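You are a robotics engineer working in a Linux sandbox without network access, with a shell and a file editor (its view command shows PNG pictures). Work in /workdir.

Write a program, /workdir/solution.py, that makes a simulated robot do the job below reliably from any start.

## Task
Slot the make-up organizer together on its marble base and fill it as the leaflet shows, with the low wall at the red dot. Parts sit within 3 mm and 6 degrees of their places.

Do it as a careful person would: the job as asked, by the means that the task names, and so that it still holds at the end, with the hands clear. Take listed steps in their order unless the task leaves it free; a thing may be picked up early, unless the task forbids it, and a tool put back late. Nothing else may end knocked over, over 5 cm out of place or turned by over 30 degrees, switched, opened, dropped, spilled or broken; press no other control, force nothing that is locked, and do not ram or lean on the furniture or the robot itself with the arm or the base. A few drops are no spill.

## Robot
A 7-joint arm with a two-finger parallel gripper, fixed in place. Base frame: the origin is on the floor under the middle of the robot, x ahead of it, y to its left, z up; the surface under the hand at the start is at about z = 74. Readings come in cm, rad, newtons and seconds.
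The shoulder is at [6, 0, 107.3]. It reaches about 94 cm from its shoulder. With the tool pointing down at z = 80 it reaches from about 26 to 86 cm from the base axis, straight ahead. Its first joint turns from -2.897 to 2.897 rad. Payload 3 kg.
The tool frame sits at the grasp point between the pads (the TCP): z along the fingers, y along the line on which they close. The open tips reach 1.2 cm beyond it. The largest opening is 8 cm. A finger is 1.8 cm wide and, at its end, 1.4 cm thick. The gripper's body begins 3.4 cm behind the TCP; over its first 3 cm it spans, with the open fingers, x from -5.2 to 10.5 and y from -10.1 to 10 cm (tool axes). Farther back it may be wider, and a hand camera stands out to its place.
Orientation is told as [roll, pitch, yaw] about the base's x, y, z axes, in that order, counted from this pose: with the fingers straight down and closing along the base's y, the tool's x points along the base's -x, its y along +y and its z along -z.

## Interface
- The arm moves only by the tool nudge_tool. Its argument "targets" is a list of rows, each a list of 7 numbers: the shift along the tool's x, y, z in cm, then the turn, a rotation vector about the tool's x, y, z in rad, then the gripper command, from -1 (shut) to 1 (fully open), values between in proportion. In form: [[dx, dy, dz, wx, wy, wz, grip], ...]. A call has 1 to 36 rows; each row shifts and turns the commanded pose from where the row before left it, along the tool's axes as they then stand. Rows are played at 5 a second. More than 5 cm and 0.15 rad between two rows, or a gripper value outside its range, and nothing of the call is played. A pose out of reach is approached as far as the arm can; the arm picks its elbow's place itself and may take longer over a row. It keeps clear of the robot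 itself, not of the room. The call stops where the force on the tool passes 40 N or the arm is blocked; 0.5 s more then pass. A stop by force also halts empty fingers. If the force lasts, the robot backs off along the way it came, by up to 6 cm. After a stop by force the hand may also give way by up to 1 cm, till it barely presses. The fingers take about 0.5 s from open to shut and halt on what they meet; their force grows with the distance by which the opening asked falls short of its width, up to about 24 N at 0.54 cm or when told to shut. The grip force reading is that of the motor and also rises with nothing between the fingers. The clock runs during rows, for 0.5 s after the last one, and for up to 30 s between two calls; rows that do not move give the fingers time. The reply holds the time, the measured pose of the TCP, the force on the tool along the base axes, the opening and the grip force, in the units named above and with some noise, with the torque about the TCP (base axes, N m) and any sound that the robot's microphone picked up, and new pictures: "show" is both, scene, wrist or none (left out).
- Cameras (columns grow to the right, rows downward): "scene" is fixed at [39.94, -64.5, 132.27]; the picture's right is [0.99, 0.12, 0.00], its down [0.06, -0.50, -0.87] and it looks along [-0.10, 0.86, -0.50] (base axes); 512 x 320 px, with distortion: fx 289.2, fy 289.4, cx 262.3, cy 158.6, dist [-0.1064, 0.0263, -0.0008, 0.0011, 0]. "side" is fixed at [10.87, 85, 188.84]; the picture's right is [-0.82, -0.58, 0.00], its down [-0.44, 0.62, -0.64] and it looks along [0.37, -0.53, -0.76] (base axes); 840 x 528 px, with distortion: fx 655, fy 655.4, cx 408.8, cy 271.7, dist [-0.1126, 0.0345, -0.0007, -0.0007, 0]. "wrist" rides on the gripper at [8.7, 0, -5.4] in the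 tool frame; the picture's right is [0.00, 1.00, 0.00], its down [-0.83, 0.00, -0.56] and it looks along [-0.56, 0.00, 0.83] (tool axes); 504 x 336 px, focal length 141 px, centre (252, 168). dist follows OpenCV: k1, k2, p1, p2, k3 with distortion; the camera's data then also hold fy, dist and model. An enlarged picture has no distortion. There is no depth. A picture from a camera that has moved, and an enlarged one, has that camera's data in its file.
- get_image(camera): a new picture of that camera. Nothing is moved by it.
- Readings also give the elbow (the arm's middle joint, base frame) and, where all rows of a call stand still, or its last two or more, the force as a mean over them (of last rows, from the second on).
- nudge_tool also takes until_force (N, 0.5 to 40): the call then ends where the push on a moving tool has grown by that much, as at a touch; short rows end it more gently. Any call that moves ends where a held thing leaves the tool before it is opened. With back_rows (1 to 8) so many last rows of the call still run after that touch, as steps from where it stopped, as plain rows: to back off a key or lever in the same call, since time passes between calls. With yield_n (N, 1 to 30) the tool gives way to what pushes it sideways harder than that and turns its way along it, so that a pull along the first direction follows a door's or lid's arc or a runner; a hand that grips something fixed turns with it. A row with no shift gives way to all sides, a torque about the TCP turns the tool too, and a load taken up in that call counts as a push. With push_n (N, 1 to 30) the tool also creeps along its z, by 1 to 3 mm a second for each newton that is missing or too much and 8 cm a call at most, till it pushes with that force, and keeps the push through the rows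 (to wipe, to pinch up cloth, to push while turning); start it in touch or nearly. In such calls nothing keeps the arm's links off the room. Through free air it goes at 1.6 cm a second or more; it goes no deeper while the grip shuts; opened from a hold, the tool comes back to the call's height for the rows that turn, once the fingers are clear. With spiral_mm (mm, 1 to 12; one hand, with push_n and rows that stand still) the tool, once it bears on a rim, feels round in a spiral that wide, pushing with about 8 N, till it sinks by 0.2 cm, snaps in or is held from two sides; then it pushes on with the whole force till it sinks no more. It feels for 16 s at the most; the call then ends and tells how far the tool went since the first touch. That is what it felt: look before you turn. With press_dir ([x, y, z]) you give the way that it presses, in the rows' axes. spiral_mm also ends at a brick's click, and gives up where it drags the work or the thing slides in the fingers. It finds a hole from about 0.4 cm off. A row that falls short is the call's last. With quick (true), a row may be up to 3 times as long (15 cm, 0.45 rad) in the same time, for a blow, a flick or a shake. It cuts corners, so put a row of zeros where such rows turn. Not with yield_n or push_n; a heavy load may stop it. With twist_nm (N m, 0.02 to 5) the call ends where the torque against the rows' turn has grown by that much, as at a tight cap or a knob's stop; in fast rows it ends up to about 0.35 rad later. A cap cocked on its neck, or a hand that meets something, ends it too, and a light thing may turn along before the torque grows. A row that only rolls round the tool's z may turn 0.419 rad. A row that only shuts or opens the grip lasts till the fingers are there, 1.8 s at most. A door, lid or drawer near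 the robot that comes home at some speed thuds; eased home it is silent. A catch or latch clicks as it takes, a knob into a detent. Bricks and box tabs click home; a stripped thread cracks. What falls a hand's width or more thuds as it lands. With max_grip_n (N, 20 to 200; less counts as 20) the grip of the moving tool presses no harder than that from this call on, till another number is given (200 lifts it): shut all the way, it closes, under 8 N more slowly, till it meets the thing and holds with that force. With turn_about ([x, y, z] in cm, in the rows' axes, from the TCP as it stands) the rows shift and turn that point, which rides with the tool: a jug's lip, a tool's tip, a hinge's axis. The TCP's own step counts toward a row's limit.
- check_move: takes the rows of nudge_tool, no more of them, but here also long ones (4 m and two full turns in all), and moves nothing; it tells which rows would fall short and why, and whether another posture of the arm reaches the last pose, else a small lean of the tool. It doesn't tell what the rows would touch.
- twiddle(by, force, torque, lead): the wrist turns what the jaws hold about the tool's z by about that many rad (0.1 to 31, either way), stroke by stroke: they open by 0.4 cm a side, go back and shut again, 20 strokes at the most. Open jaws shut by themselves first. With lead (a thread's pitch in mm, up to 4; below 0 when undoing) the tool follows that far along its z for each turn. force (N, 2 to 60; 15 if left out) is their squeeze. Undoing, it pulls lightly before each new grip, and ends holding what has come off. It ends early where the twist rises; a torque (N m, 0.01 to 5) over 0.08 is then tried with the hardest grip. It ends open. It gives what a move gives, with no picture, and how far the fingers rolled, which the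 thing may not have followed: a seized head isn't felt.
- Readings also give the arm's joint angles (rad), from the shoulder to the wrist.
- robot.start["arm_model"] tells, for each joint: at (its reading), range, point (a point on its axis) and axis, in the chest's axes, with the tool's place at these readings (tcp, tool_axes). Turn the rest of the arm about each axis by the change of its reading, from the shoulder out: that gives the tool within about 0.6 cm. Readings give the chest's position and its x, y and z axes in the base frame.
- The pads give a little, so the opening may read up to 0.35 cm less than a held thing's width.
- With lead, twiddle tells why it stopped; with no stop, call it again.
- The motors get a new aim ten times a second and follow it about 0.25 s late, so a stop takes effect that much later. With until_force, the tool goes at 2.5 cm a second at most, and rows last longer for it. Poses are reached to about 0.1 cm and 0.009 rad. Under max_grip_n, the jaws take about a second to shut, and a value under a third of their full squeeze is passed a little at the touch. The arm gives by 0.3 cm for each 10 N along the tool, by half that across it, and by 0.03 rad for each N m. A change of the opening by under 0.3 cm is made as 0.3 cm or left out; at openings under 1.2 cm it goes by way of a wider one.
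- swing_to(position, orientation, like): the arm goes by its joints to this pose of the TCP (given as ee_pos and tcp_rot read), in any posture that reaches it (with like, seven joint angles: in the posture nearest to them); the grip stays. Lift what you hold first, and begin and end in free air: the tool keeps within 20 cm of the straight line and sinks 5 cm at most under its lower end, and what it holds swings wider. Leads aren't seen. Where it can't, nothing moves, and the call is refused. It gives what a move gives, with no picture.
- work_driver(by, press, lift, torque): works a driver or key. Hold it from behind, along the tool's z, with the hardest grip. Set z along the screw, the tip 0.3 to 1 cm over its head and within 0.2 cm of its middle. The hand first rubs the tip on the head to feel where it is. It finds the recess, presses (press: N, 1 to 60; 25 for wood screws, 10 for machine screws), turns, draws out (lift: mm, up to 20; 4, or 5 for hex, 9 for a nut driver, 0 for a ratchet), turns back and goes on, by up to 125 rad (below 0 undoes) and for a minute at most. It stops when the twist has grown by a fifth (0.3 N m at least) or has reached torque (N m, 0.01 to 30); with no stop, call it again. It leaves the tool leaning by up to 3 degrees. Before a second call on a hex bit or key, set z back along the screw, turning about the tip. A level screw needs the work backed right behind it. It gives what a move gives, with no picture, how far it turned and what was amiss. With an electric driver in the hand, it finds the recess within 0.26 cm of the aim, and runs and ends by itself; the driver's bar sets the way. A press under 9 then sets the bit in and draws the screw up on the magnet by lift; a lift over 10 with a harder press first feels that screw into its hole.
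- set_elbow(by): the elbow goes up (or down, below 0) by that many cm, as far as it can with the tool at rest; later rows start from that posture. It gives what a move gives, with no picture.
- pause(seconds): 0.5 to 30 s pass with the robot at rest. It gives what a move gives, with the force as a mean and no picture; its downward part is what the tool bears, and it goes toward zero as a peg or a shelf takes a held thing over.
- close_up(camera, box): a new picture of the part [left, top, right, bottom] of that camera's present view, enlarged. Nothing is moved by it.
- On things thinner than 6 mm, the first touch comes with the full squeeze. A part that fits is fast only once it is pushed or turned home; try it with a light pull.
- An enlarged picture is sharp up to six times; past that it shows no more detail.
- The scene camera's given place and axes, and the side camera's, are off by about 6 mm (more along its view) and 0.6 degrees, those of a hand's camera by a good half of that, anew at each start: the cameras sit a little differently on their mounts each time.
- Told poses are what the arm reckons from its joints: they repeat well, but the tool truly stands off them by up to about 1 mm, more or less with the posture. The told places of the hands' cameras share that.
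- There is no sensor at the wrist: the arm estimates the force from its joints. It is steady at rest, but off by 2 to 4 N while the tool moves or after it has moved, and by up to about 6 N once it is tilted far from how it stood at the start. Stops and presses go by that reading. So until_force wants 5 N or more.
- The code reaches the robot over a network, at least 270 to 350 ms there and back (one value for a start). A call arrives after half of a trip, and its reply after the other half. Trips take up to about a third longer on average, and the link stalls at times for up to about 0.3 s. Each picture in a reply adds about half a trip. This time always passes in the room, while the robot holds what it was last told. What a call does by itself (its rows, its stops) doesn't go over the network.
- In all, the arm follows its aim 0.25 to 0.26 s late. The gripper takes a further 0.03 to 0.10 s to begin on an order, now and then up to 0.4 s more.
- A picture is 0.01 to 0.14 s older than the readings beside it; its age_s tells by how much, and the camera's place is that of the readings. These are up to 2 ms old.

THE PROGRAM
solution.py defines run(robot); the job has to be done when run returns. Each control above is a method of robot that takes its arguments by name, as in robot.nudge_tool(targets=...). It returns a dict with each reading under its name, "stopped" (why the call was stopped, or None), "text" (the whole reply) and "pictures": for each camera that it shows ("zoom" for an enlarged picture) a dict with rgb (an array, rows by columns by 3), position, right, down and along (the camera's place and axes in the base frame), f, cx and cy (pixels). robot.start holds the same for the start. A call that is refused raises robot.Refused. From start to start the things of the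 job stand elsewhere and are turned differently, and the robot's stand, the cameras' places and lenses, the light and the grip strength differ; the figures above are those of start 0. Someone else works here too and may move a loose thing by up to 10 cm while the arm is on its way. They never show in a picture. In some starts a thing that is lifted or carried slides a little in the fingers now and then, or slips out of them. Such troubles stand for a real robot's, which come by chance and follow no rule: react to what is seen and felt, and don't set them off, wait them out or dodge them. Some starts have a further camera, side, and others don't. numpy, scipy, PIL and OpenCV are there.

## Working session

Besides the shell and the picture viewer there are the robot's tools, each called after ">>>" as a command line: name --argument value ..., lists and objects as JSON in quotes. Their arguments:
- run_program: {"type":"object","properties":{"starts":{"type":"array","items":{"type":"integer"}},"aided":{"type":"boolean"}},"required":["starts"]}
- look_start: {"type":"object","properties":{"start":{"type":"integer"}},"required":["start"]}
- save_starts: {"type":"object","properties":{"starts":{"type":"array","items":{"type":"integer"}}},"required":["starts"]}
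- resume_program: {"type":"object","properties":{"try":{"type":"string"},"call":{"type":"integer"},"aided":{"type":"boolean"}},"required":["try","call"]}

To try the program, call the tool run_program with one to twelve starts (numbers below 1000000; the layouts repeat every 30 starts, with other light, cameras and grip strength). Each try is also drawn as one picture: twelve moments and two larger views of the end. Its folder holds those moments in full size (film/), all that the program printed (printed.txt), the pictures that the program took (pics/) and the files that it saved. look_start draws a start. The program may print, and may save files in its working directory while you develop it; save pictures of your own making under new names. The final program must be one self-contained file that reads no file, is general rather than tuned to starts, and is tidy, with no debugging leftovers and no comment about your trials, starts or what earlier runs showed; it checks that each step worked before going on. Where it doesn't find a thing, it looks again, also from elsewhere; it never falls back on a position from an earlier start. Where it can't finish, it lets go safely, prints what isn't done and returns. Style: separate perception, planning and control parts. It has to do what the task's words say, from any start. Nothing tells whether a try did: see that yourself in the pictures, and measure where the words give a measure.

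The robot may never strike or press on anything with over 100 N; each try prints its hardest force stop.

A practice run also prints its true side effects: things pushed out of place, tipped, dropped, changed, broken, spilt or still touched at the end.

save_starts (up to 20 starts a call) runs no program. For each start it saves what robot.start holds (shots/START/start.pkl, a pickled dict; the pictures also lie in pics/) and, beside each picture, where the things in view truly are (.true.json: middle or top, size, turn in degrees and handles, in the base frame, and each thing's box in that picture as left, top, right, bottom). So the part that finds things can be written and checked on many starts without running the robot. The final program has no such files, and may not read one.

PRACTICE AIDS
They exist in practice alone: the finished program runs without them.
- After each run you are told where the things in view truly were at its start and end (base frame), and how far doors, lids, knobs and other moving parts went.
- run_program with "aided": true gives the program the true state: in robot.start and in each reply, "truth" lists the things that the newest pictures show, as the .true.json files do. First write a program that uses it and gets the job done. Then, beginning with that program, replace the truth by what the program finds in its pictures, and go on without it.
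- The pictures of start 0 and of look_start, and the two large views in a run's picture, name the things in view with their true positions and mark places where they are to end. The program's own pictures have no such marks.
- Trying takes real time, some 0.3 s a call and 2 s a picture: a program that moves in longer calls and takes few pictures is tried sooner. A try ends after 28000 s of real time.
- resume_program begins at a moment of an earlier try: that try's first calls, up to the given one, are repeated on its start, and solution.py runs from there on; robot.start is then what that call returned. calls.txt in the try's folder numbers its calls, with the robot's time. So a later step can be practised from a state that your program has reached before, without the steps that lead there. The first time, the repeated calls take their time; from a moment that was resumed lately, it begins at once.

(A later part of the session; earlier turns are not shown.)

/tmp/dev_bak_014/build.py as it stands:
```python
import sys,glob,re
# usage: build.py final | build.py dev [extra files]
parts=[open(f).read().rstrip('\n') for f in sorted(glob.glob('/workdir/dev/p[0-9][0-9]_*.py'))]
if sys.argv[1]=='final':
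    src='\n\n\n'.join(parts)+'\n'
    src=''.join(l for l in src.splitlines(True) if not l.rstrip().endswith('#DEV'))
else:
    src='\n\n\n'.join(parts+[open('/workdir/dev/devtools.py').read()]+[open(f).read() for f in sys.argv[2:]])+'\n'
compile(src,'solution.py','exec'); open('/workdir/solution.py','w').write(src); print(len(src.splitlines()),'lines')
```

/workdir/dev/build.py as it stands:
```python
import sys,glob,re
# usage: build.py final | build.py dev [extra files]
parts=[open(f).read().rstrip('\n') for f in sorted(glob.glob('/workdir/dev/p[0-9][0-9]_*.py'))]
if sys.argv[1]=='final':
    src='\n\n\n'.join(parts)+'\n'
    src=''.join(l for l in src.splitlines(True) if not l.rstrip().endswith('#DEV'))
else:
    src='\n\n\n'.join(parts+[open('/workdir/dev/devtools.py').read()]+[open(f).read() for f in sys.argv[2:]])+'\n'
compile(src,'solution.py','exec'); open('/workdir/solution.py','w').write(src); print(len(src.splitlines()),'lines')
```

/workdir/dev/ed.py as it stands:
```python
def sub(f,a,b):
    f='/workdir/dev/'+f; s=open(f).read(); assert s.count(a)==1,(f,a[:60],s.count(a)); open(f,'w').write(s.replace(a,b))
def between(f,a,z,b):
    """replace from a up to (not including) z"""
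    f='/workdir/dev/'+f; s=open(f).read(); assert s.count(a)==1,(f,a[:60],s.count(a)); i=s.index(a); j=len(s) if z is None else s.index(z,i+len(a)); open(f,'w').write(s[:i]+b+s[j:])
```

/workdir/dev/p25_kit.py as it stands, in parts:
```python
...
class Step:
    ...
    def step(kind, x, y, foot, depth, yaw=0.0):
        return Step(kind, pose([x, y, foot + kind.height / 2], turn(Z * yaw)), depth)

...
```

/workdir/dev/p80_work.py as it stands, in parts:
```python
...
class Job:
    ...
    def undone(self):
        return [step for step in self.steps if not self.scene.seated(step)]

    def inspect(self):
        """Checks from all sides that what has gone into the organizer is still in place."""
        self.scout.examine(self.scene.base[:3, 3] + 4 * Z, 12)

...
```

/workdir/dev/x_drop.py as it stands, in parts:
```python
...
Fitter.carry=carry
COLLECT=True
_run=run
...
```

```bash
cd /workdir/dev; export OMP_NUM_THREADS=1 OPENBLAS_NUM_THREADS=1; python3 - <<'E'
from ed import *
sub('x_drop.py','COLLECT=True','''COLLECT=False
_adv=Job.advance
def advance(self,step):
    if not step.kind.flat:
        self.inspect()
        if not self.undone()[0].kind.flat:
            print('all walls in'); raise Enough
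        return
    _adv(self,step)
Job.advance=advance''')
E
python3 build.py dev x_drop.py; (time python3 t21.py 0 1 2 3 4 5 6 7 8 9 10 11 12 13 14 > o1.txt 2>&1 &  python3 t21.py 15 16 17 18 19 20 21 22 23 24 25 26 27 28 29 > o2.txt 2>&1; wait) 2>&1 | tail -3; cat o1.txt o2.txt
```

```text
2703 lines
real	6m45.979s
user	6m39.771s
sys	0m0.343s
0 74s >yell(5,18s) >teal(5,12s) >pale~(8,2s)
1 30s FAIL:dark holder[[89.0, -27.0]]
2 21s tall~(5,3s)
3 18s tall~(6,3s)
4 17s >dark~(11,2s)
5 29s >bott(5,1s) >yell(5,10s) >pale~(7,2s)
6 25s >yell(5,7s) >teal(5,5s)
7 16s
8 11s
9 40s tall~(5,2s) >yell(5,9s) >teal(5,7s) >pale~(6,2s)
10 21s >yell(5,7s) >teal(5,5s)
11 32s >yell(5,11s) >teal(5,9s) >red ~(5,2s)
12 26s >yell(5,9s) >teal(5,8s)
13 18s >dark~(11,2s)
14 20s >yell(5,6s) >teal(5,5s)
15 61s >yell(6,18s) >teal(5,15s) >pale~(5,3s)
16 15s
17 21s >dark~(7,3s)
18 16s
19 15s
20 27s >bott(0,3s) >yell(6,6s) >teal(6,5s)
21 19s >dark~(7,3s) >oran~(4,3s)
22 17s >dark~(9,2s)
23 15s >pale~(12,1s)
24 18s >pale~(10,2s)
25 15s FAIL:dark holder[[94.0, -4.0]]
overlap pale holder
26 34s >yell(5,11s) >pale~(5,2s)
27 26s tall~(5,2s) >yell(5,8s) >pale~(10,2s)
28 17s >dark~(13,1s) >pale(10,1s)
29 16s
```

>>> run_program --starts '[0,1,2,3,4,5,6,8,10,14,17,19]'

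```text
start 0: the program ran to its end; ended at 917 s after 453 calls; force stops 0; side effects: none; picture: runs/020_start0/film.png
truly, at the start (base frame, cm): low white wall middle [68.9, 47.0, 77.0], turned -90.0 degrees; medium white wall middle [73.1, 47.0, 77.7], turned -90.0 degrees; tall white wall middle [77.3, 47.0, 78.4], turned -90.0 degrees; sloped pink wall middle [64.7, 47.0, 78.2], turned -90.0 degrees; sloped pink wall middle [60.5, 47.0, 78.2], turned -90.0 degrees; sloped pink wall middle [56.3, 47.0, 78.2], turned -90.0 degrees; sloped pink wall middle [52.1, 47.0, 78.2], turned -90.0 degrees; dark brush holder middle [30.7, 3.0, 77.7], turned 90.0 degrees; dark brush holder middle [52.0, -1.5, 78.5], turned -32.0 degrees; square foundation bottle middle [87.8, -22.6, 79.6], turned -171.0 degrees; pale lipstick holder middle [75.9, 32.7, 77.5], turned 101.0 degrees; pale lipstick holder middle [70.0, -17.3, 77.5], turned 106.0 degrees; pale lipstick holder middle [91.5, -6.9, 76.7], turned 68.0 degrees; square red lipstick middle [50.0, 20.4, 78.5], turned 156.0 degrees; square orange lipstick middle [43.1, 15.3, 77.7], turned -59.0 degrees; square purple lipstick middle [75.1, 10.7, 78.5], turned -143.0 degrees
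truly, at the end (base frame, cm): low white wall middle [68.9, 47.0, 77.0], turned -90.0 degrees; medium white wall middle [72.7, 47.0, 77.7], turned -90.0 degrees; tall white wall middle [78.8, 46.8, 84.7], turned -180.0 degrees; sloped pink wall middle [64.7, 47.0, 78.2], turned -90.0 degrees; sloped pink wall middle [60.5, 47.0, 78.2], turned -90.0 degrees; sloped pink wall middle [56.3, 47.0, 78.2], turned -90.0 degrees; sloped pink wall middle [52.1, 47.0, 78.2], turned -90.0 degrees; dark brush holder middle [30.7, 3.0, 77.7], turned 90.0 degrees; dark brush holder middle [52.0, -1.5, 78.5], turned -32.0 degrees; square foundation bottle middle [87.8, -22.6, 79.6], turned -171.0 degrees; pale lipstick holder middle [75.5, 32.3, 77.5], turned 90.0 degrees; pale lipstick holder middle [70.0, -17.3, 77.5], turned 106.0 degrees; pale lipstick holder middle [91.5, -6.9, 76.7], turned 68.0 degrees; square red lipstick middle [50.0, 20.4, 78.5], turned 156.0 degrees; square orange lipstick middle [43.1, 15.3, 77.7], turned -59.0 degrees; square purple lipstick middle [75.1, 10.7, 78.5], turned -143.0 degrees
186 induced drop
239 the tall wall could not be gripped
272 there is no way to bring the tall wall to its place
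557 the tall wall could not be gripped
728 there is no way to bring the tall wall to its place
848 the tall wall could not be gripped
880 the tall wall could not be gripped
912 the tall wall could not be gripped
Stopped: the tall wall could not be gripped.
Not done: tall wall, medium wall, low wall, pink wall, pink wall, pink wall, pink wall, dark holder, dark holder, bottle, pale holder, pale holder, pale holder, red lipstick, orange lipstick, purple lipstick, teal brush, yellow brush

start 1: the program ran to its end; ended at 886 s after 511 calls; force stops 0; side effects: none; picture: runs/020_start1/film.png
truly, at the start (base frame, cm): low white wall middle [68.9, 27.0, 77.0], turned -90.0 degrees; medium white wall middle [73.1, 27.0, 77.7], turned -90.0 degrees; tall white wall middle [77.3, 27.0, 78.4], turned -90.0 degrees; sloped pink wall middle [64.7, 27.0, 78.2], turned -90.0 degrees; sloped pink wall middle [60.5, 27.0, 78.2], turned -90.0 degrees; sloped pink wall middle [56.3, 27.0, 78.2], turned -90.0 degrees; sloped pink wall middle [52.1, 27.0, 78.2], turned -90.0 degrees; dark brush holder middle [45.2, 12.4, 77.7], turned -139.0 degrees; dark brush holder middle [89.3, -26.9, 77.7], turned -123.0 degrees; square foundation bottle middle [34.9, -11.5, 79.6], turned -52.0 degrees; pale lipstick holder middle [46.8, -37.4, 77.1], turned -115.0 degrees; pale lipstick holder middle [67.2, -26.6, 77.5], turned 108.0 degrees; pale lipstick holder middle [69.3, -43.4, 76.7], turned -5.0 degrees; square red lipstick middle [75.6, -13.4, 78.5], turned -10.0 degrees; square orange lipstick middle [59.5, -47.3, 77.7], turned -59.0 degrees; square purple lipstick middle [76.0, -5.3, 78.5], turned -103.0 degrees
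truly, at the end (base frame, cm): low white wall middle [58.2, 1.0, 77.7], turned 90.0 degrees; medium white wall middle [63.7, 1.1, 78.4], turned 90.0 degrees; tall white wall middle [69.2, 1.1, 79.1], turned 90.0 degrees; sloped pink wall middle [63.7, 9.4, 79.7], turned 0.0 degrees; sloped pink wall middle [63.6, 3.8, 79.7], turned 0.0 degrees; sloped pink wall middle [63.7, -1.7, 79.7], turned 0.0 degrees; sloped pink wall middle [63.7, -7.2, 79.7], turned 0.0 degrees; dark brush holder middle [45.2, 12.4, 77.7], turned -139.0 degrees; dark brush holder middle [89.3, -26.9, 77.7], turned -123.0 degrees; square foundation bottle middle [34.9, -11.5, 79.6], turned -52.0 degrees; pale lipstick holder middle [46.8, -37.4, 77.1], turned -115.0 degrees; pale lipstick holder middle [67.2, -26.6, 77.5], turned 108.0 degrees; pale lipstick holder middle [69.3, -43.4, 76.7], turned -5.0 degrees; square red lipstick middle [75.6, -13.4, 78.5], turned -10.0 degrees; square orange lipstick middle [59.5, -47.3, 77.7], turned -59.0 degrees; square purple lipstick middle [76.0, -5.3, 78.5], turned -103.0 degrees
376 induced drop
all walls in

start 2: the program ran to its end; ended at 1012 s after 573 calls; force stops 0; side effects: none; picture: runs/020_start2/film.png
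truly, at the start (base frame, cm): low white wall middle [73.9, 42.0, 77.0], turned -90.0 degrees; medium white wall middle [78.1, 42.0, 77.7], turned -90.0 degrees; tall white wall middle [82.3, 42.0, 78.4], turned -90.0 degrees; sloped pink wall middle [69.7, 42.0, 78.2], turned -90.0 degrees; sloped pink wall middle [65.5, 42.0, 78.2], turned -90.0 degrees; sloped pink wall middle [61.3, 42.0, 78.2], turned -90.0 degrees; sloped pink wall middle [57.1, 42.0, 78.2], turned -90.0 degrees; dark brush holder middle [84.3, -29.3, 77.7], turned 0.0 degrees; dark brush holder middle [81.6, -0.2, 78.5], turned -152.0 degrees; square foundation bottle middle [80.9, 15.2, 80.4], turned -92.0 degrees; pale lipstick holder middle [43.7, 28.3, 76.7], turned -84.0 degrees; pale lipstick holder middle [56.6, -28.2, 76.7], turned -124.0 degrees; pale lipstick holder middle [72.4, -18.7, 77.5], turned 73.0 degrees; square red lipstick middle [56.1, -20.9, 78.5], turned 131.0 degrees; square orange lipstick middle [74.5, -26.1, 77.7], turned 175.0 degrees; square purple lipstick middle [48.9, -7.4, 75.0], turned 107.0 degrees
truly, at the end (base frame, cm): low white wall middle [63.1, 15.9, 77.7], turned -90.0 degrees; medium white wall middle [68.6, 15.9, 78.4], turned -90.0 degrees; tall white wall middle [74.1, 15.9, 79.1], turned 90.0 degrees; sloped pink wall middle [68.7, 18.6, 79.7], turned 0.0 degrees; sloped pink wall middle [68.6, 13.2, 79.7], turned 0.0 degrees; sloped pink wall middle [68.7, 7.7, 79.7], turned 0.0 degrees; sloped pink wall middle [68.6, 24.1, 79.7], turned 0.0 degrees; dark brush holder middle [84.3, -29.3, 77.7], turned 0.0 degrees; dark brush holder middle [81.6, -0.2, 78.5], turned -152.0 degrees; square foundation bottle middle [80.9, 15.2, 80.4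], turned -92.0 degrees; pale lipstick holder middle [43.7, 28.3, 76.7], turned -84.0 degrees; pale lipstick holder middle [56.6, -28.2, 76.7], turned -124.0 degrees; pale lipstick holder middle [72.4, -18.7, 77.5], turned 73.0 degrees; square red lipstick middle [56.1, -20.9, 78.5], turned 131.0 degrees; square orange lipstick middle [74.5, -26.1, 77.7], turned 175.0 degrees; square purple lipstick middle [48.9, -7.4, 75.0], turned 107.0 degrees
167 induced drop
408 the pink wall slipped out of the fingers
466 the tall wall isn't as it was
811 the pink wall slipped out of the fingers
all walls in

start 3: the program ran to its end; ended at 503 s after 279 calls; force stops 0; side effects: none; picture: runs/020_start3/film.png
truly, at the start (base frame, cm): low white wall middle [73.9, 47.0, 77.0], turned -90.0 degrees; medium white wall middle [78.1, 47.0, 77.7], turned -90.0 degrees; tall white wall middle [82.3, 47.0, 78.4], turned -90.0 degrees; sloped pink wall middle [69.7, 47.0, 78.2], turned -90.0 degrees; sloped pink wall middle [65.5, 47.0, 78.2], turned -90.0 degrees; sloped pink wall middle [61.3, 47.0, 78.2], turned -90.0 degrees; sloped pink wall middle [57.1, 47.0, 78.2], turned -90.0 degrees; dark brush holder middle [79.6, -25.0, 77.7], turned -129.0 degrees; dark brush holder middle [81.5, 1.9, 78.5], turned 101.0 degrees; square foundation bottle middle [44.3, -7.6, 79.6], turned 6.0 degrees; pale lipstick holder middle [56.2, 20.2, 77.5], turned 66.0 degrees; pale lipstick holder middle [41.3, 14.7, 76.7], turned -77.0 degrees; pale lipstick holder middle [62.8, -4.3, 77.5], turned -111.0 degrees; square red lipstick middle [46.0, 8.3, 77.7], turned -23.0 degrees; square orange lipstick middle [50.5, 0.2, 75.0], turned 89.0 degrees; square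 purple lipstick middle [64.5, 6.4, 78.5], turned -44.0 degrees
truly, at the end (base frame, cm): low white wall middle [63.5, 21.0, 77.7], turned 90.0 degrees; medium white wall middle [68.7, 20.9, 78.4], turned -90.0 degrees; tall white wall middle [74.2, 21.0, 79.1], turned -90.0 degrees; sloped pink wall middle [69.7, 47.0, 78.2], turned -90.0 degrees; sloped pink wall middle [65.5, 47.0, 78.2], turned -90.0 degrees; sloped pink wall middle [61.3, 47.0, 78.2], turned -90.0 degrees; sloped pink wall middle [58.9, 24.5, 76.8], turned -55.0 degrees; dark brush holder middle [79.6, -25.0, 77.7], turned -129.0 degrees; dark brush holder middle [81.5, 1.9, 78.5], turned 101.0 degrees; square foundation bottle middle [44.3, -7.6, 79.6], turned 6.0 degrees; pale lipstick holder middle [56.2, 20.2, 77.5], turned 66.0 degrees; pale lipstick holder middle [41.3, 14.7, 76.7], turned -77.0 degrees; pale lipstick holder middle [62.8, -4.3, 77.5], turned -112.0 degrees; square red lipstick middle [46.0, 8.3, 77.7], turned -23.0 degrees; square orange lipstick middle [50.5, 0.2, 75.0], turned 89.0 degrees; square purple lipstick middle [64.5, 6.4, 78.5], turned -44.0 degrees
316 induced drop
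370 there is no way to bring the low wall to its place
388 there is no way to bring the low wall to its place
406 there is no way to bring the low wall to its place
424 there is no way to bring the low wall to its place
442 there is no way to bring the low wall to its place
460 there is no way to bring the low wall to its place
478 there is no way to bring the low wall to its place
496 there is no way to bring the low wall to its place
Stopped: there is no way to bring the low wall to its place.
Not done: low wall, pink wall, pink wall, pink wall, pink wall, dark holder, dark holder, bottle, pale holder, pale holder, pale holder, red lipstick, orange lipstick, purple lipstick, teal brush, yellow brush

start 4: the program ran to its end; ended at 1166 s after 728 calls; force stops 1, the hardest at 40 N; side effects: none; picture: runs/020_start4/film.png
truly, at the start (base frame, cm): low white wall middle [68.9, 32.0, 77.0], turned -90.0 degrees; medium white wall middle [73.1, 32.0, 77.7], turned -90.0 degrees; tall white wall middle [77.3, 32.0, 78.4], turned -90.0 degrees; sloped pink wall middle [64.7, 32.0, 78.2], turned -90.0 degrees; sloped pink wall middle [60.5, 32.0, 78.2], turned -90.0 degrees; sloped pink wall middle [56.3, 32.0, 78.2], turned -90.0 degrees; sloped pink wall middle [52.1, 32.0, 78.2], turned -90.0 degrees; dark brush holder middle [89.8, -25.7, 77.7], turned -59.0 degrees; dark brush holder middle [59.5, -26.9, 78.5], turned 10.0 degrees; square foundation bottle middle [46.8, -31.6, 80.1], turned -42.0 degrees; pale lipstick holder middle [44.4, 12.2, 76.7], turned 125.0 degrees; pale lipstick holder middle [67.9, -9.6, 77.5], turned 94.0 degrees; pale lipstick holder middle [72.3, -32.9, 77.5], turned -81.0 degrees; square red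 lipstick middle [72.5, -26.3, 78.5], turned -128.0 degrees; square orange lipstick middle [45.1, -23.7, 75.0], turned -76.0 degrees; square purple lipstick middle [40.0, -8.0, 77.7], turned -173.0 degrees
truly, at the end (base frame, cm): low white wall middle [58.2, 6.1, 77.7], turned -90.0 degrees; medium white wall middle [63.7, 6.1, 78.4], turned -90.0 degrees; tall white wall middle [69.2, 6.1, 79.1], turned -90.0 degrees; sloped pink wall middle [63.7, 14.4, 79.7], turned 0.0 degrees; sloped pink wall middle [63.6, 8.9, 79.7], turned 0.0 degrees; sloped pink wall middle [63.6, 3.4, 79.7], turned 0.0 degrees; sloped pink wall middle [63.6, -2.2, 79.7], turned 0.0 degrees; dark brush holder middle [89.8, -25.7, 77.7], turned -59.0 degrees; dark brush holder middle [59.5, -26.9, 78.5], turned 10.0 degrees; square foundation bottle middle [46.7, -31.6, 80.0], turned -41.0 degrees; pale lipstick holder middle [44.4, 12.2, 76.7], turned 125.0 degrees; pale lipstick holder middle [67.9, -9.6, 77.5], turned 94.0 degrees; pale lipstick holder middle [72.3, -32.9, 77.5], turned -81.0 degrees; square red lipstick middle [72.5, -26.3, 78.5], turned -128.0 degrees; square orange lipstick middle [45.1, -23.7, 75.0], turned -76.0 degrees; square purple lipstick middle [40.0, -8.0, 77.7], turned -173.0 degrees
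519 induced drop
795 the pink wall doesn't go in
928 the pink wall has shifted too far in the fingers
all walls in

start 5: the program ran to its end; ended at 608 s after 364 calls; force stops 0; side effects: none; picture: runs/020_start5/film.png
truly, at the start (base frame, cm): low white wall middle [68.9, 47.0, 77.0], turned -90.0 degrees; medium white wall middle [73.1, 47.0, 77.7], turned -90.0 degrees; tall white wall middle [77.3, 47.0, 78.4], turned -90.0 degrees; sloped pink wall middle [64.7, 47.0, 78.2], turned -90.0 degrees; sloped pink wall middle [60.5, 47.0, 78.2], turned -90.0 degrees; sloped pink wall middle [56.3, 47.0, 78.2], turned -90.0 degrees; sloped pink wall middle [52.1, 47.0, 78.2], turned -90.0 degrees; dark brush holder middle [39.7, 1.9, 77.7], turned -126.0 degrees; dark brush holder middle [75.8, -21.2, 78.1], turned 128.0 degrees; square foundation bottle middle [50.7, -27.6, 76.4], turned 11.0 degrees; pale lipstick holder middle [63.0, -5.9, 77.5], turned -102.0 degrees; pale lipstick holder middle [59.0, -24.5, 76.7], turned 47.0 degrees; pale lipstick holder middle [88.0, -7.0, 76.7], turned 31.0 degrees; square red lipstick middle [72.3, -10.1, 78.5], turned 139.0 degrees; square orange lipstick middle [75.5, 7.6, 78.5], turned -50.0 degrees; square purple lipstick middle [49.8, 22.7, 78.5], turned -113.0 degrees
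truly, at the end (base frame, cm): low white wall middle [58.2, 20.9, 77.7], turned -90.0 degrees; medium white wall middle [63.7, 20.9, 78.4], turned -90.0 degrees; tall white wall middle [69.2, 21.0, 79.1], turned -90.0 degrees; sloped pink wall middle [63.7, 29.2, 79.7], turned 0.0 degrees; sloped pink wall middle [63.8, 23.7, 79.7], turned 0.0 degrees; sloped pink wall middle [63.8, 18.2, 79.7], turned 0.0 degrees; sloped pink wall middle [63.8, 12.7, 79.7], turned 0.0 degrees; dark brush holder middle [39.7, 1.9, 77.7], turned -126.0 degrees; dark brush holder middle [75.8, -21.2, 78.1], turned 128.0 degrees; square foundation bottle middle [50.7, -27.6, 76.4], turned 11.0 degrees; pale lipstick holder middle [63.0, -5.9, 77.5], turned -102.0 degrees; pale lipstick holder middle [59.0, -24.5, 76.7], turned 47.0 degrees; pale lipstick holder middle [88.0, -7.0, 76.7], turned 31.0 degrees; square red lipstick middle [72.3, -10.1, 78.5], turned 139.0 degrees; square orange lipstick middle [75.5, 7.6, 78.5], turned -50.0 degrees; square purple lipstick middle [49.8, 22.7, 78.5], turned -113.0 degrees
217 induced drop
all walls in

start 6: the program ran to its end; ended at 707 s after 426 calls; force stops 0; side effects: none; picture: runs/020_start6/film.png
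truly, at the start (base frame, cm): low white wall middle [73.9, 32.0, 77.0], turned -90.0 degrees; medium white wall middle [78.1, 32.0, 77.7], turned -90.0 degrees; tall white wall middle [82.3, 32.0, 78.4], turned -90.0 degrees; sloped pink wall middle [69.7, 32.0, 78.2], turned -90.0 degrees; sloped pink wall middle [65.5, 32.0, 78.2], turned -90.0 degrees; sloped pink wall middle [61.3, 32.0, 78.2], turned -90.0 degrees; sloped pink wall middle [57.1, 32.0, 78.2], turned -90.0 degrees; dark brush holder middle [69.2, -38.0, 77.7], turned 156.0 degrees; dark brush holder middle [41.3, -0.9, 77.7], turned 61.0 degrees; square foundation bottle middle [82.6, -43.4, 76.4], turned -95.0 degrees; pale lipstick holder middle [69.9, -21.1, 77.5], turned -173.0 degrees; pale lipstick holder middle [63.0, -22.1, 77.5], turned 6.0 degrees; pale lipstick holder middle [53.3, -0.7, 77.4], turned -65.0 degrees; square red lipstick middle [56.8, -30.9, 78.5], turned 93.0 degrees; square orange lipstick middle [55.8, -22.7, 78.5], turned -20.0 degrees; square purple lipstick middle [91.2, -22.9, 77.7], turned 122.0 degrees
truly, at the end (base frame, cm): low white wall middle [63.0, 5.9, 77.7], turned -90.0 degrees; medium white wall middle [68.5, 5.9, 78.4], turned -90.0 degrees; tall white wall middle [74.0, 5.9, 79.1], turned -90.0 degrees; sloped pink wall middle [68.5, 14.1, 79.7], turned 0.0 degrees; sloped pink wall middle [68.5, 8.6, 79.7], turned 0.0 degrees; sloped pink wall middle [68.5, 3.1, 79.7], turned 0.0 degrees; sloped pink wall middle [68.5, -2.3, 79.7], turned 0.0 degrees; dark brush holder middle [69.2, -38.0, 77.7], turned 156.0 degrees; dark brush holder middle [41.3, -0.9, 77.7], turned 61.0 degrees; square foundation bottle middle [82.6, -43.4, 76.4],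 turned -95.0 degrees; pale lipstick holder middle [69.9, -21.1, 77.5], turned -173.0 degrees; pale lipstick holder middle [63.0, -22.1, 77.5], turned 6.0 degrees; pale lipstick holder middle [53.3, -0.7, 77.4], turned -66.0 degrees; square red lipstick middle [56.8, -30.9, 78.5], turned 93.0 degrees; square orange lipstick middle [55.8, -22.7, 78.5], turned -20.0 degrees; square purple lipstick middle [91.2, -22.9, 77.7], turned 122.0 degrees
493 induced drop
all walls in

start 8: the program ran to its end; ended at 643 s after 390 calls; force stops 0; side effects: none; picture: runs/020_start8/film.png
truly, at the start (base frame, cm): low white wall middle [68.9, 32.0, 77.0], turned -90.0 degrees; medium white wall middle [73.1, 32.0, 77.7], turned -90.0 degrees; tall white wall middle [77.3, 32.0, 78.4], turned -90.0 degrees; sloped pink wall middle [64.7, 32.0, 78.2], turned -90.0 degrees; sloped pink wall middle [60.5, 32.0, 78.2], turned -90.0 degrees; sloped pink wall middle [56.3, 32.0, 78.2], turned -90.0 degrees; sloped pink wall middle [52.1, 32.0, 78.2], turned -90.0 degrees; dark brush holder middle [76.9, -8.3, 78.5], turned 103.0 degrees; dark brush holder middle [69.6, -31.0, 78.5], turned 152.0 degrees; square foundation bottle middle [58.8, -40.4, 79.6], turned -57.0 degrees; pale lipstick holder middle [50.4, -24.5, 77.5], turned 40.0 degrees; pale lipstick holder middle [45.0, -3.3, 76.7], turned -34.0 degrees; pale lipstick holder middle [70.4, -20.2, 77.5], turned 80.0 degrees; square red lipstick middle [65.2, -18.4, 78.5], turned 1.0 degrees; square orange lipstick middle [44.6, 16.2, 77.7], turned -107.0 degrees; square purple lipstick middle [63.4, -24.8, 78.5], turned -100.0 degrees
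truly, at the end (base frame, cm): low white wall middle [58.2, 6.1, 77.7], turned -90.0 degrees; medium white wall middle [63.8, 6.1, 78.4], turned -90.0 degrees; tall white wall middle [69.3, 6.1, 79.1], turned -90.0 degrees; sloped pink wall middle [63.8, 14.4, 79.7], turned 0.0 degrees; sloped pink wall middle [63.8, 8.9, 79.7], turned 0.0 degrees; sloped pink wall middle [63.8, 3.3, 79.7], turned 0.0 degrees; sloped pink wall middle [63.7, -2.2, 79.7], turned 0.0 degrees; dark brush holder middle [76.9, -8.3, 78.5], turned 103.0 degrees; dark brush holder middle [69.6, -31.0, 78.5], turned 152.0 degrees; square foundation bottle middle [58.8, -40.4, 79.6], turned -57.0 degrees; pale lipstick holder middle [50.4, -24.5, 77.5], turned 40.0 degrees; pale lipstick holder middle [45.0, -3.3, 76.7], turned -34.0 degrees; pale lipstick holder middle [70.4, -20.2, 77.5], turned 80.0 degrees; square red lipstick middle [65.2, -18.4, 78.5], turned 1.0 degrees; square orange lipstick middle [44.6, 16.2, 77.7], turned -107.0 degrees; square purple lipstick middle [63.4, -24.8, 78.5], turned -100.0 degrees
163 induced drop
all walls in

start 10: the program ran to its end; ended at 589 s after 367 calls; force stops 0; side effects: none; picture: runs/020_start10/film.png
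truly, at the start (base frame, cm): low white wall middle [73.9, 32.0, 77.0], turned -90.0 degrees; medium white wall middle [78.1, 32.0, 77.7], turned -90.0 degrees; tall white wall middle [82.3, 32.0, 78.4], turned -90.0 degrees; sloped pink wall middle [69.7, 32.0, 78.2], turned -90.0 degrees; sloped pink wall middle [65.5, 32.0, 78.2], turned -90.0 degrees; sloped pink wall middle [61.3, 32.0, 78.2], turned -90.0 degrees; sloped pink wall middle [57.1, 32.0, 78.2], turned -90.0 degrees; dark brush holder middle [46.7, -13.8, 77.7], turned 110.0 degrees; dark brush holder middle [81.5, -34.5, 78.3], turned 8.0 degrees; square foundation bottle middle [41.5, -1.8, 79.6], turned 115.0 degrees; pale lipstick holder middle [90.6, -27.2, 76.7], turned 5.0 degrees; pale lipstick holder middle [67.6, -28.7, 77.5], turned -127.0 degrees; pale lipstick holder middle [80.4, -10.3, 77.5], turned -81.0 degrees; square red lipstick middle [54.9, -2.9, 78.5], turned -4.0 degrees; square orange lipstick middle [57.6, -32.8, 78.5], turned -139.0 degrees; square purple lipstick middle [72.5, -17.9, 78.5], turned 117.0 degrees
truly, at the end (base frame, cm): low white wall middle [63.3, 6.1, 77.7], turned -90.0 degrees; medium white wall middle [68.8, 6.1, 78.4], turned -90.0 degrees; tall white wall middle [74.3, 6.1, 79.1], turned -90.0 degrees; sloped pink wall middle [68.8, 14.4, 79.7], turned 0.0 degrees; sloped pink wall middle [68.8, 8.8, 79.7], turned 0.0 degrees; sloped pink wall middle [68.8, 3.3, 79.7], turned 0.0 degrees; sloped pink wall middle [68.7, -2.2, 79.7], turned 0.0 degrees; dark brush holder middle [46.7, -13.8, 77.7], turned 110.0 degrees; dark brush holder middle [81.4, -34.2, 78.3], turned 6.0 degrees; square foundation bottle middle [41.5, -1.8, 79.6],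 turned 115.0 degrees; pale lipstick holder middle [90.6, -27.2, 76.7], turned 5.0 degrees; pale lipstick holder middle [67.6, -28.7, 77.5], turned -127.0 degrees; pale lipstick holder middle [80.4, -10.3, 77.5], turned -81.0 degrees; square red lipstick middle [54.9, -2.9, 78.5], turned -4.0 degrees; square orange lipstick middle [57.6, -32.8, 78.5], turned -139.0 degrees; square purple lipstick middle [72.5, -17.9, 78.5], turned 117.0 degrees
152 induced drop
all walls in

start 14: the program ran to its end; ended at 686 s after 392 calls; force stops 0; side effects: none; picture: runs/020_start14/film.png
truly, at the start (base frame, cm): low white wall middle [73.9, 32.0, 77.0], turned -90.0 degrees; medium white wall middle [78.1, 32.0, 77.7], turned -90.0 degrees; tall white wall middle [82.3, 32.0, 78.4], turned -90.0 degrees; sloped pink wall middle [69.7, 32.0, 78.2], turned -90.0 degrees; sloped pink wall middle [65.5, 32.0, 78.2], turned -90.0 degrees; sloped pink wall middle [61.3, 32.0, 78.2], turned -90.0 degrees; sloped pink wall middle [57.1, 32.0, 78.2], turned -90.0 degrees; dark brush holder middle [52.4, -27.1, 78.2], turned -89.0 degrees; dark brush holder middle [54.6, 7.5, 78.5], turned 7.0 degrees; square foundation bottle middle [45.2, -20.5, 76.4], turned 94.0 degrees; pale lipstick holder middle [70.0, -42.0, 76.7], turned -119.0 degrees; pale lipstick holder middle [91.8, -24.0, 76.7], turned 87.0 degrees; pale lipstick holder middle [62.8, -20.9, 77.5], turned 16.0 degrees; square red lipstick middle [62.8, -37.8, 77.7], turned -6.0 degrees; square orange lipstick middle [82.5, -3.7, 78.5], turned 127.0 degrees; square purple lipstick middle [47.8, -4.1, 77.7], turned 27.0 degrees
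truly, at the end (base frame, cm): low white wall middle [63.2, 5.9, 77.7], turned 90.0 degrees; medium white wall middle [68.7, 5.9, 78.4], turned -90.0 degrees; tall white wall middle [74.1, 5.9, 79.1], turned -90.0 degrees; sloped pink wall middle [72.1, 17.4, 77.5], turned -10.0 degrees; sloped pink wall middle [68.7, 8.7, 79.7], turned 0.0 degrees; sloped pink wall middle [68.7, 3.2, 79.7], turned 0.0 degrees; sloped pink wall middle [68.7, -2.4, 79.7], turned 0.0 degrees; dark brush holder middle [52.3, -27.1, 78.2], turned -90.0 degrees; dark brush holder middle [54.6, 7.5, 78.5], turned 7.0 degrees; square foundation bottle middle [45.2, -20.5, 76.4], turned 94.0 degrees; pale lipstick holder middle [70.0, -42.0, 76.7], turned -119.0 degrees; pale lipstick holder middle [91.8, -24.0, 76.7], turned 87.0 degrees; pale lipstick holder middle [62.8, -20.9, 77.5], turned 16.0 degrees; square red lipstick middle [62.8, -37.8, 77.7], turned -6.0 degrees; square orange lipstick middle [82.5, -3.7, 78.5], turned 127.0 degrees; square purple lipstick middle [47.8, -4.1, 77.7], turned 27.0 degrees
504 induced drop
560 there is no way to bring the pink wall to its place
580 there is no way to bring the pink wall to its place
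600 there is no way to bring the pink wall to its place
620 there is no way to bring the pink wall to its place
641 there is no way to bring the pink wall to its place
661 there is no way to bring the pink wall to its place
681 there is no way to bring the pink wall to its place
Stopped: there is no way to bring the pink wall to its place.
Not done: pink wall, dark holder, dark holder, bottle, pale holder, pale holder, pale holder, red lipstick, orange lipstick, purple lipstick, teal brush, yellow brush

start 17: the program ran to its end; ended at 593 s after 353 calls; force stops 0; side effects: none; picture: runs/020_start17/film.png
truly, at the start (base frame, cm): low white wall middle [68.9, 47.0, 77.0], turned -90.0 degrees; medium white wall middle [73.1, 47.0, 77.7], turned -90.0 degrees; tall white wall middle [77.3, 47.0, 78.4], turned -90.0 degrees; sloped pink wall middle [64.7, 47.0, 78.2], turned -90.0 degrees; sloped pink wall middle [60.5, 47.0, 78.2], turned -90.0 degrees; sloped pink wall middle [56.3, 47.0, 78.2], turned -90.0 degrees; sloped pink wall middle [52.1, 47.0, 78.2], turned -90.0 degrees; dark brush holder middle [68.7, 3.5, 78.5], turned -90.0 degrees; dark brush holder middle [89.6, -8.3, 77.7], turned 146.0 degrees; square foundation bottle middle [53.8, -23.4, 79.6], turned 22.0 degrees; pale lipstick holder middle [41.7, 13.7, 76.7], turned -137.0 degrees; pale lipstick holder middle [50.9, 13.5, 77.5], turned 163.0 degrees; pale lipstick holder middle [75.9, 2.8, 77.5], turned 28.0 degrees; square red lipstick middle [43.8, 4.4, 77.7], turned 25.0 degrees; square orange lipstick middle [67.8, -11.6, 78.5], turned 94.0 degrees; square purple lipstick middle [65.4, -7.5, 78.5], turned 122.0 degrees
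truly, at the end (base frame, cm): low white wall middle [58.2, 21.0, 77.7], turned -90.0 degrees; medium white wall middle [63.7, 21.0, 78.4], turned -90.0 degrees; tall white wall middle [69.2, 21.0, 79.1], turned -90.0 degrees; sloped pink wall middle [63.6, 29.2, 79.7], turned 0.0 degrees; sloped pink wall middle [63.7, 23.8, 79.7], turned 0.0 degrees; sloped pink wall middle [63.7, 18.2, 79.7], turned 0.0 degrees; sloped pink wall middle [63.7, 12.7, 79.7], turned 0.0 degrees; dark brush holder middle [68.7, 3.5, 78.5], turned -90.0 degrees; dark brush holder middle [89.6, -8.3, 77.7], turned 146.0 degrees; square foundation bottle middle [53.8, -23.4, 79.6], turned 22.0 degrees; pale lipstick holder middle [41.7, 13.7, 76.7], turned -137.0 degrees; pale lipstick holder middle [50.9, 13.5, 77.5], turned 163.0 degrees; pale lipstick holder middle [75.9, 2.8, 77.5], turned 28.0 degrees; square red lipstick middle [43.8, 4.4, 77.7], turned 25.0 degrees; square orange lipstick middle [67.8, -11.6, 78.5], turned 94.0 degrees; square purple lipstick middle [65.4, -7.5, 78.5], turned 122.0 degrees
216 induced drop
all walls in

start 19: the program ran to its end; ended at 609 s after 375 calls; force stops 0; side effects: none; picture: runs/020_start19/film.png
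truly, at the start (base frame, cm): low white wall middle [68.9, 37.0, 77.0], turned -90.0 degrees; medium white wall middle [73.1, 37.0, 77.7], turned -90.0 degrees; tall white wall middle [77.3, 37.0, 78.4], turned -90.0 degrees; sloped pink wall middle [64.7, 37.0, 78.2], turned -90.0 degrees; sloped pink wall middle [60.5, 37.0, 78.2], turned -90.0 degrees; sloped pink wall middle [56.3, 37.0, 78.2], turned -90.0 degrees; sloped pink wall middle [52.1, 37.0, 78.2], turned -90.0 degrees; dark brush holder middle [49.4, -22.4, 78.5], turned -135.0 degrees; dark brush holder middle [66.2, -31.2, 77.7], turned 53.0 degrees; square foundation bottle middle [56.5, -5.6, 80.4], turned -111.0 degrees; pale lipstick holder middle [60.3, -13.5, 77.5], turned 28.0 degrees; pale lipstick holder middle [50.4, 8.2, 77.5], turned 167.0 degrees; pale lipstick holder middle [82.3, -35.4, 76.7], turned 54.0 degrees; square red lipstick middle [79.8, -25.9, 78.5], turned 80.0 degrees; square orange lipstick middle [44.5, -8.6, 75.0], turned -88.0 degrees; square purple lipstick middle [43.2, -1.3, 75.0], turned -98.0 degrees
truly, at the end (base frame, cm): low white wall middle [58.3, 11.0, 77.7], turned -90.0 degrees; medium white wall middle [63.8, 11.0, 78.4], turned -90.0 degrees; tall white wall middle [69.3, 11.0, 79.1], turned -90.0 degrees; sloped pink wall middle [63.8, 19.2, 79.7], turned 0.0 degrees; sloped pink wall middle [63.8, 13.8, 79.7], turned 0.0 degrees; sloped pink wall middle [63.8, 8.3, 79.7], turned 0.0 degrees; sloped pink wall middle [63.8, 2.8, 79.7], turned 0.0 degrees; dark brush holder middle [49.4, -22.4, 78.5], turned -135.0 degrees; dark brush holder middle [66.2, -31.2, 77.7], turned 53.0 degrees; square foundation bottle middle [56.5, -5.6, 80.4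], turned -111.0 degrees; pale lipstick holder middle [60.3, -13.5, 77.5], turned 28.0 degrees; pale lipstick holder middle [50.4, 8.2, 77.5], turned 167.0 degrees; pale lipstick holder middle [82.3, -35.4, 76.7], turned 54.0 degrees; square red lipstick middle [79.8, -25.9, 78.5], turned 80.0 degrees; square orange lipstick middle [44.5, -8.6, 75.0], turned -88.0 degrees; square purple lipstick middle [43.2, -1.3, 75.0], turned -98.0 degrees
218 induced drop
all walls in
```

```bash
cd /workdir/runs/020_start0; sed -n '/DROP/,$p' log.txt | cut -c1-220 | head -120
```

```text
 519 DROP tall wall [77.299 41.102 86.913] 12 of 39
 521   lost tall wall [77.329 41.102 86.943]
 521 TROUBLE induced drop
 531   review pink wall c0.80 e0.79 [-0.338  0.112  0.114  0.001 -0.079  0.017]
 533   review low wall c0.84 e0.68 [-0.246  0.082 -0.003  0.    -0.077 -0.001]
 535   review pale holder c0.87 e0.72 [-0.147  0.034 -0.028 -0.004  0.001 -0.003]
 535   review pink wall c0.79 e0.76 [-0.147  0.236 -0.266  0.001 -0.024  0.006]
 548   fallen tall wall [78.269 40.794 78.645] tilt 56 c0.97 e0.77 gap -0.65
 548   found tall wall [78.269 40.794 78.645] tilt 56 c0.97 e0.77
 561   review low wall c0.94 e0.62 [-0.008 -0.005 -0.106  0.001  0.015  0.001]
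 563   review medium wall c0.55 e0.16 [ 0.166  0.     0.194 -0.013  0.007 -0.008]
 563   lost medium wall [73.004 47.014 77.721]
 564   review pale holder c0.89 e0.76 [ 0.027 -0.013 -0.122 -0.004 -0.001 -0.001]
 565   review tall wall c0.97 e0.81 [ 0.014 -0.022 -0.061  0.007 -0.     0.003]
 577 == tall wall to seat rough from [78.282 40.772 78.584] to [69.056 21.068 78.968] pad [-0.039  0.     3.097] tilts 31 8 cost 8.7 0.0
 585   pre c0.98 e0.89 [ 0.103 -0.132  0.06  -0.003  0.005  0.001]
 587 stopped stopped in row 6: the force on the tool changed by as much as was asked; the commanded pose now lies on the row's line, as far along as the tool got [-1.2  0.4 -0.2]
 588 TROUBLE the tall wall could not be gripped
 596   review pale holder c0.92 e0.77 [-0.182 -0.245 -0.104  0.004  0.005 -0.08 ]
 596   review pink wall c0.40 e0.77 [-0.071  0.247 -0.157 -0.004 -0.016  0.009]
 611   fallen medium wall [72.638 47.07  77.453] tilt 9 c0.94 e0.74 gap -1.02
 611   found medium wall [72.638 47.07  77.453] tilt 9 c0.94 e0.74
 623   review pink wall c0.83 e0.74 [-0.009 -0.021 -0.097 -0.002 -0.007  0.003]
 624   review low wall c0.90 e0.72 [-0.032 -0.045  0.024  0.001 -0.001  0.   ]
 624   review pale holder c0.93 e0.72 [-0.023 -0.002  0.099 -0.008 -0.002 -0.011]
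 625   review pink wall c0.76 e0.83 [-0.169  0.093 -0.289 -0.023  0.026 -0.027]
 627   review tall wall c0.59 e0.18 [ 0.023  0.081 -0.086  0.006  0.007  0.008]
 627   lost tall wall [78.386 40.64  78.644]
 628   review medium wall c0.88 e0.69 [-0.008 -0.005  0.088  0.003 -0.002  0.002]
 628 TROUBLE there is no way to bring the tall wall to its place
 639   review pale holder c0.93 e0.75 [ 0.066  0.026 -0.05   0.005 -0.     0.001]
 663   fallen tall wall [79.947 40.426 76.769] tilt 152 c0.99 e0.58 gap -0.21
 663   found tall wall [79.947 40.426 76.769] tilt 152 c0.99 e0.58
 674   review pale holder c0.93 e0.77 [-0.038  0.045  0.065  0.001  0.004  0.004]
 674   review medium wall c0.76 e0.73 [ 0.032  0.076  0.009 -0.004 -0.01  -0.002]
 676   review tall wall c0.94 e0.62 [-0.338  0.496 -0.041  0.016 -0.079  0.004]
 684 == tall wall aside rough from [79.61  40.922 76.728] to [77.512 46.975 84.868] pad [ 4.2  0.  -2.8] tilts 20 90 cost 9.2 12.7
 689   pre c1.00 e0.54 [ 0.034 -0.021  0.029 -0.001 -0.005  0.001]
 693   grip 0.59 24.2 [5.7 1.2 3.1] 0
 706   held firm 16.3 [ 0.092 -0.042 -0.029 -0.005] slid 18.0 [ 0.239 -0.043 -0.171 -0.011]
 711     down [0.01  0.01  0.296] [-0.7 -1.7  0. ]
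 713     down [0.03  0.    0.186] [ 0.1 -2.4  1.1]
 715     down [ 0.02   0.01  -0.144] [-0.4 -1.3  0.4]
 717     down [ 0.05  -0.03  -0.194] [-0.4 -1.3  4.1]
 718   short -0.19 drop 0.0
 723   done c0.80 e0.19 [ 0.118  0.009 -0.006 -0.001  0.012 -0.023]
 731   review medium wall c0.84 e0.72 [-0.066  0.036 -0.027  0.001  0.008  0.002]
 732   review tall wall c0.99 e0.22 [ 0.259 -0.054 -0.234 -0.003  0.016 -0.01 ]
 732   lost tall wall [77.631 46.983 84.862]
 740   review pale holder c0.90 e0.77 [-0.297 -0.24  -0.055  0.008 -0.001 -0.085]
 752   fallen tall wall [79.468 36.943 78.659] tilt 154 c0.98 e0.41 gap 0.66
 760   review pale holder c0.91 e0.76 [-0.031  0.083  0.083 -0.009  0.001 -0.013]
 768   fallen tall wall [65.673 59.534 78.078] tilt 166 c0.99 e0.33 gap 0.03
 777   review pale holder c0.97 e0.77 [ 0.075 -0.115  0.009  0.014  0.009  0.002]
 777   review dark holder c0.90 e0.79 [ 0.17   0.058 -0.062  0.002  0.012  0.017]
 777   review purple lipstick c0.87 e0.71 [ 0.252 -0.119  0.141  0.007  0.021  0.034]
 777   review orange lipstick c0.74 e0.84 [ 0.276 -0.049  0.183 -0.008 -0.002 -0.019]
 777   review dark holder c0.78 e0.83 [ 0.232 -0.022  0.171 -0.009  0.001  0.02 ]
 785   fallen tall wall [61.365  5.96  80.997] tilt 127 c0.58 e0.36 gap -1.10
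 794   review bottle c0.90 e0.75 [-0.025  0.028  0.029  0.001 -0.003  0.006]
 794   review pale holder c0.99 e0.79 [ 0.065 -0.016  0.052 -0.001 -0.011 -0.001]
 794   review pale holder c0.98 e0.79 [-0.071  0.182 -0.023 -0.003 -0.013  0.003]
 794   review yellow brush c0.90 e0.71 [ 0.045  0.012  0.102  0.012 -0.007  0.002]
 794   review teal brush c0.95 e0.74 [ 0.014  0.025  0.02   0.006 -0.    -0.   ]
 802   fallen tall wall [ 99.818 -23.398  78.802] tilt 135 c1.00 e0.39 gap -0.91
 811   review pale holder c0.96 e0.77 [ 0.129 -0.088  0.18   0.007 -0.009 -0.002]
 811   review pale holder c0.93 e0.71 [-0.156  0.024 -0.315  0.013  0.016  0.004]
 811   review yellow brush c0.96 e0.70 [-0.185  0.012 -0.292 -0.003  0.009 -0.001]
 811   review purple lipstick c0.89 e0.77 [-0.322  0.189 -0.129 -0.006 -0.021 -0.008]
 818   fallen tall wall [80.111 13.45  78.153] tilt 158 c1.00 e0.44 gap 0.39
 826   review pale holder c0.93 e0.67 [ 0.08  -0.206 -0.014  0.001 -0.005  0.009]
 826   review dark holder c0.87 e0.87 [-0.282 -0.062 -0.103  0.005 -0.    -0.009]
 826   review yellow brush c0.91 e0.69 [-0.089 -0.167  0.164  0.002  0.01  -0.   ]
 827   review purple lipstick c0.86 e0.75 [-0.024 -0.251 -0.011 -0.006 -0.019 -0.006]
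 827   review red lipstick c0.84 e0.76 [ 0.014  0.018  0.019  0.009  0.006 -0.018]
 827   review orange lipstick c0.68 e0.77 [-0.265  0.035 -0.223  0.011 -0.007 -0.014]
 827   review dark holder c0.67 e0.88 [-0.264  0.002 -0.177  0.004 -0.    -0.031]
 835   fallen tall wall [54.97  21.205 77.772] tilt 162 c0.87 e0.51 gap -0.66
 835   found tall wall [54.97  21.205 77.772] tilt 162 c0.87 e0.51
 842   review pale holder c0.93 e0.78 [-0.078  0.066 -0.063 -0.002  0.005  0.003]
 843   review dark holder c0.91 e0.88 [-0.048  0.037 -0.044 -0.001 -0.003  0.008]
 843   review purple lipstick c0.89 e0.73 [ 0.075  0.039 -0.042  0.013  0.009  0.002]
 843   review red lipstick c0.84 e0.83 [-0.059 -0.024 -0.017 -0.018  0.    -0.042]
 843   review orange lipstick c0.76 e0.84 [-0.079  0.051 -0.072  0.01   0.005 -0.036]
 843   review tall wall c0.43 e0.33 [-0.31   0.192  0.25  -0.    -0.017 -0.002]
 846 == tall wall aside  from [54.659 21.398 78.022] to [77.511 41.575 84.854] pad [-4.412  0.    -2.712] tilts 48 45 cost 1.5 5.6
 850   pre c0.82 e0.61 [ 0.114 -0.     0.037 -0.    -0.004  0.001]
 852   grip 0.0 18.7 [1.3 1.4 0.4] 0
 860   review pale holder c0.93 e0.86 [ 0.014 -0.041 -0.012 -0.002  0.003 -0.009]
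 860   review dark holder c0.93 e0.90 [-0.015 -0.02   0.023  0.008 -0.002  0.002]
 860   review purple lipstick c0.92 e0.79 [ 0.004 -0.034 -0.047 -0.008 -0.003 -0.001]
 860   review red lipstick c0.86 e0.76 [ 0.003 -0.029  0.003 -0.001  0.004 -0.011]
 860   review orange lipstick c0.86 e0.85 [ 0.008 -0.02   0.008 -0.012  0.005 -0.002]
 861   review tall wall c0.40 e0.22 [ 0.04   0.212 -0.301 -0.011 -0.009 -0.001]
 861   lost tall wall [54.774 21.397 78.059]
 861 TROUBLE the tall wall could not be gripped
 867   review pale holder c0.92 e0.72 [-0.002 -0.009  0.032  0.001 -0.003  0.001]
 867   review dark holder c0.86 e0.90 [ 0.026  0.027  0.017 -0.    -0.001 -0.008]
 867   review purple lipstick c0.91 e0.77 [ 0.068 -0.011 -0.03   0.005  0.006 -0.005]
 867   review red lipstick c0.80 e0.77 [ 0.046  0.043  0.018  0.008 -0.006 -0.016]
 867   review orange lipstick c0.83 e0.76 [0.025 0.004 0.059 0.002 0.001 0.025]
 875   fallen tall wall [59.768 21.294 79.94 ] tilt 143 c0.91 e0.33 gap 0.65
 883   review pale holder c0.91 e0.72 [-0.023  0.053 -0.075 -0.006 -0.007 -0.015]
 883   review dark holder c0.91 e0.86 [ 0.008  0.014  0.003 -0.004  0.003  0.   ]
 883   review yellow brush c0.92 e0.74 [ 0.01   0.026  0.044  0.001 -0.007  0.   ]
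 883   review teal brush c0.92 e0.75 [-0.236 -0.101 -0.166 -0.004  0.002  0.   ]
 883   review purple lipstick c0.89 e0.73 [ 0.006  0.063  0.022  0.005 -0.015  0.015]
 883   review red lipstick c0.83 e0.78 [-0.03  -0.017 -0.032 -0.017 -0.001  0.009]
 883   review orange lipstick c0.77 e0.82 [-0.033  0.03  -0.046  0.006 -0.003 -0.028]
 891   fallen tall wall [70.316 21.958 77.454] tilt 45 c0.79 e0.44 gap -0.47
 899   review pale holder c0.97 e0.79 [ 0.012 -0.167  0.048 -0.009 -0.008 -0.005]
 899   review dark holder c0.89 e0.80 [ 0.301 -0.011  0.103 -0.002  0.003 -0.007]
 899   review purple lipstick c0.91 e0.69 [ 0.086 -0.048  0.305 -0.004  0.015  0.02 ]
 900   review orange lipstick c0.78 e0.85 [ 0.342 -0.049  0.259 -0.016 -0.003 -0.011]
 900   review dark holder c0.73 e0.78 [ 0.237  0.014  0.139 -0.004  0.002  0.006]
 907   fallen tall wall [ 33.709 -42.481  77.23 ] tilt 152 c0.91 e0.37 gap 0.45
 915   review bottle c0.89 e0.78 [ 0.025  0.014 -0.023  0.003  0.009  0.008]
 915   review pale holder c0.99 e0.79 [ 0.228  0.008  0.223 -0.001 -0.001 -0.005]
 915   review pale holder c0.97 e0.81 [-0.008  0.171 -0.038  0.009  0.013 -0.009]
 915   review yellow brush c0.88 e0.72 [ 0.258  0.127  0.125 -0.001 -0.006 -0.003]
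```

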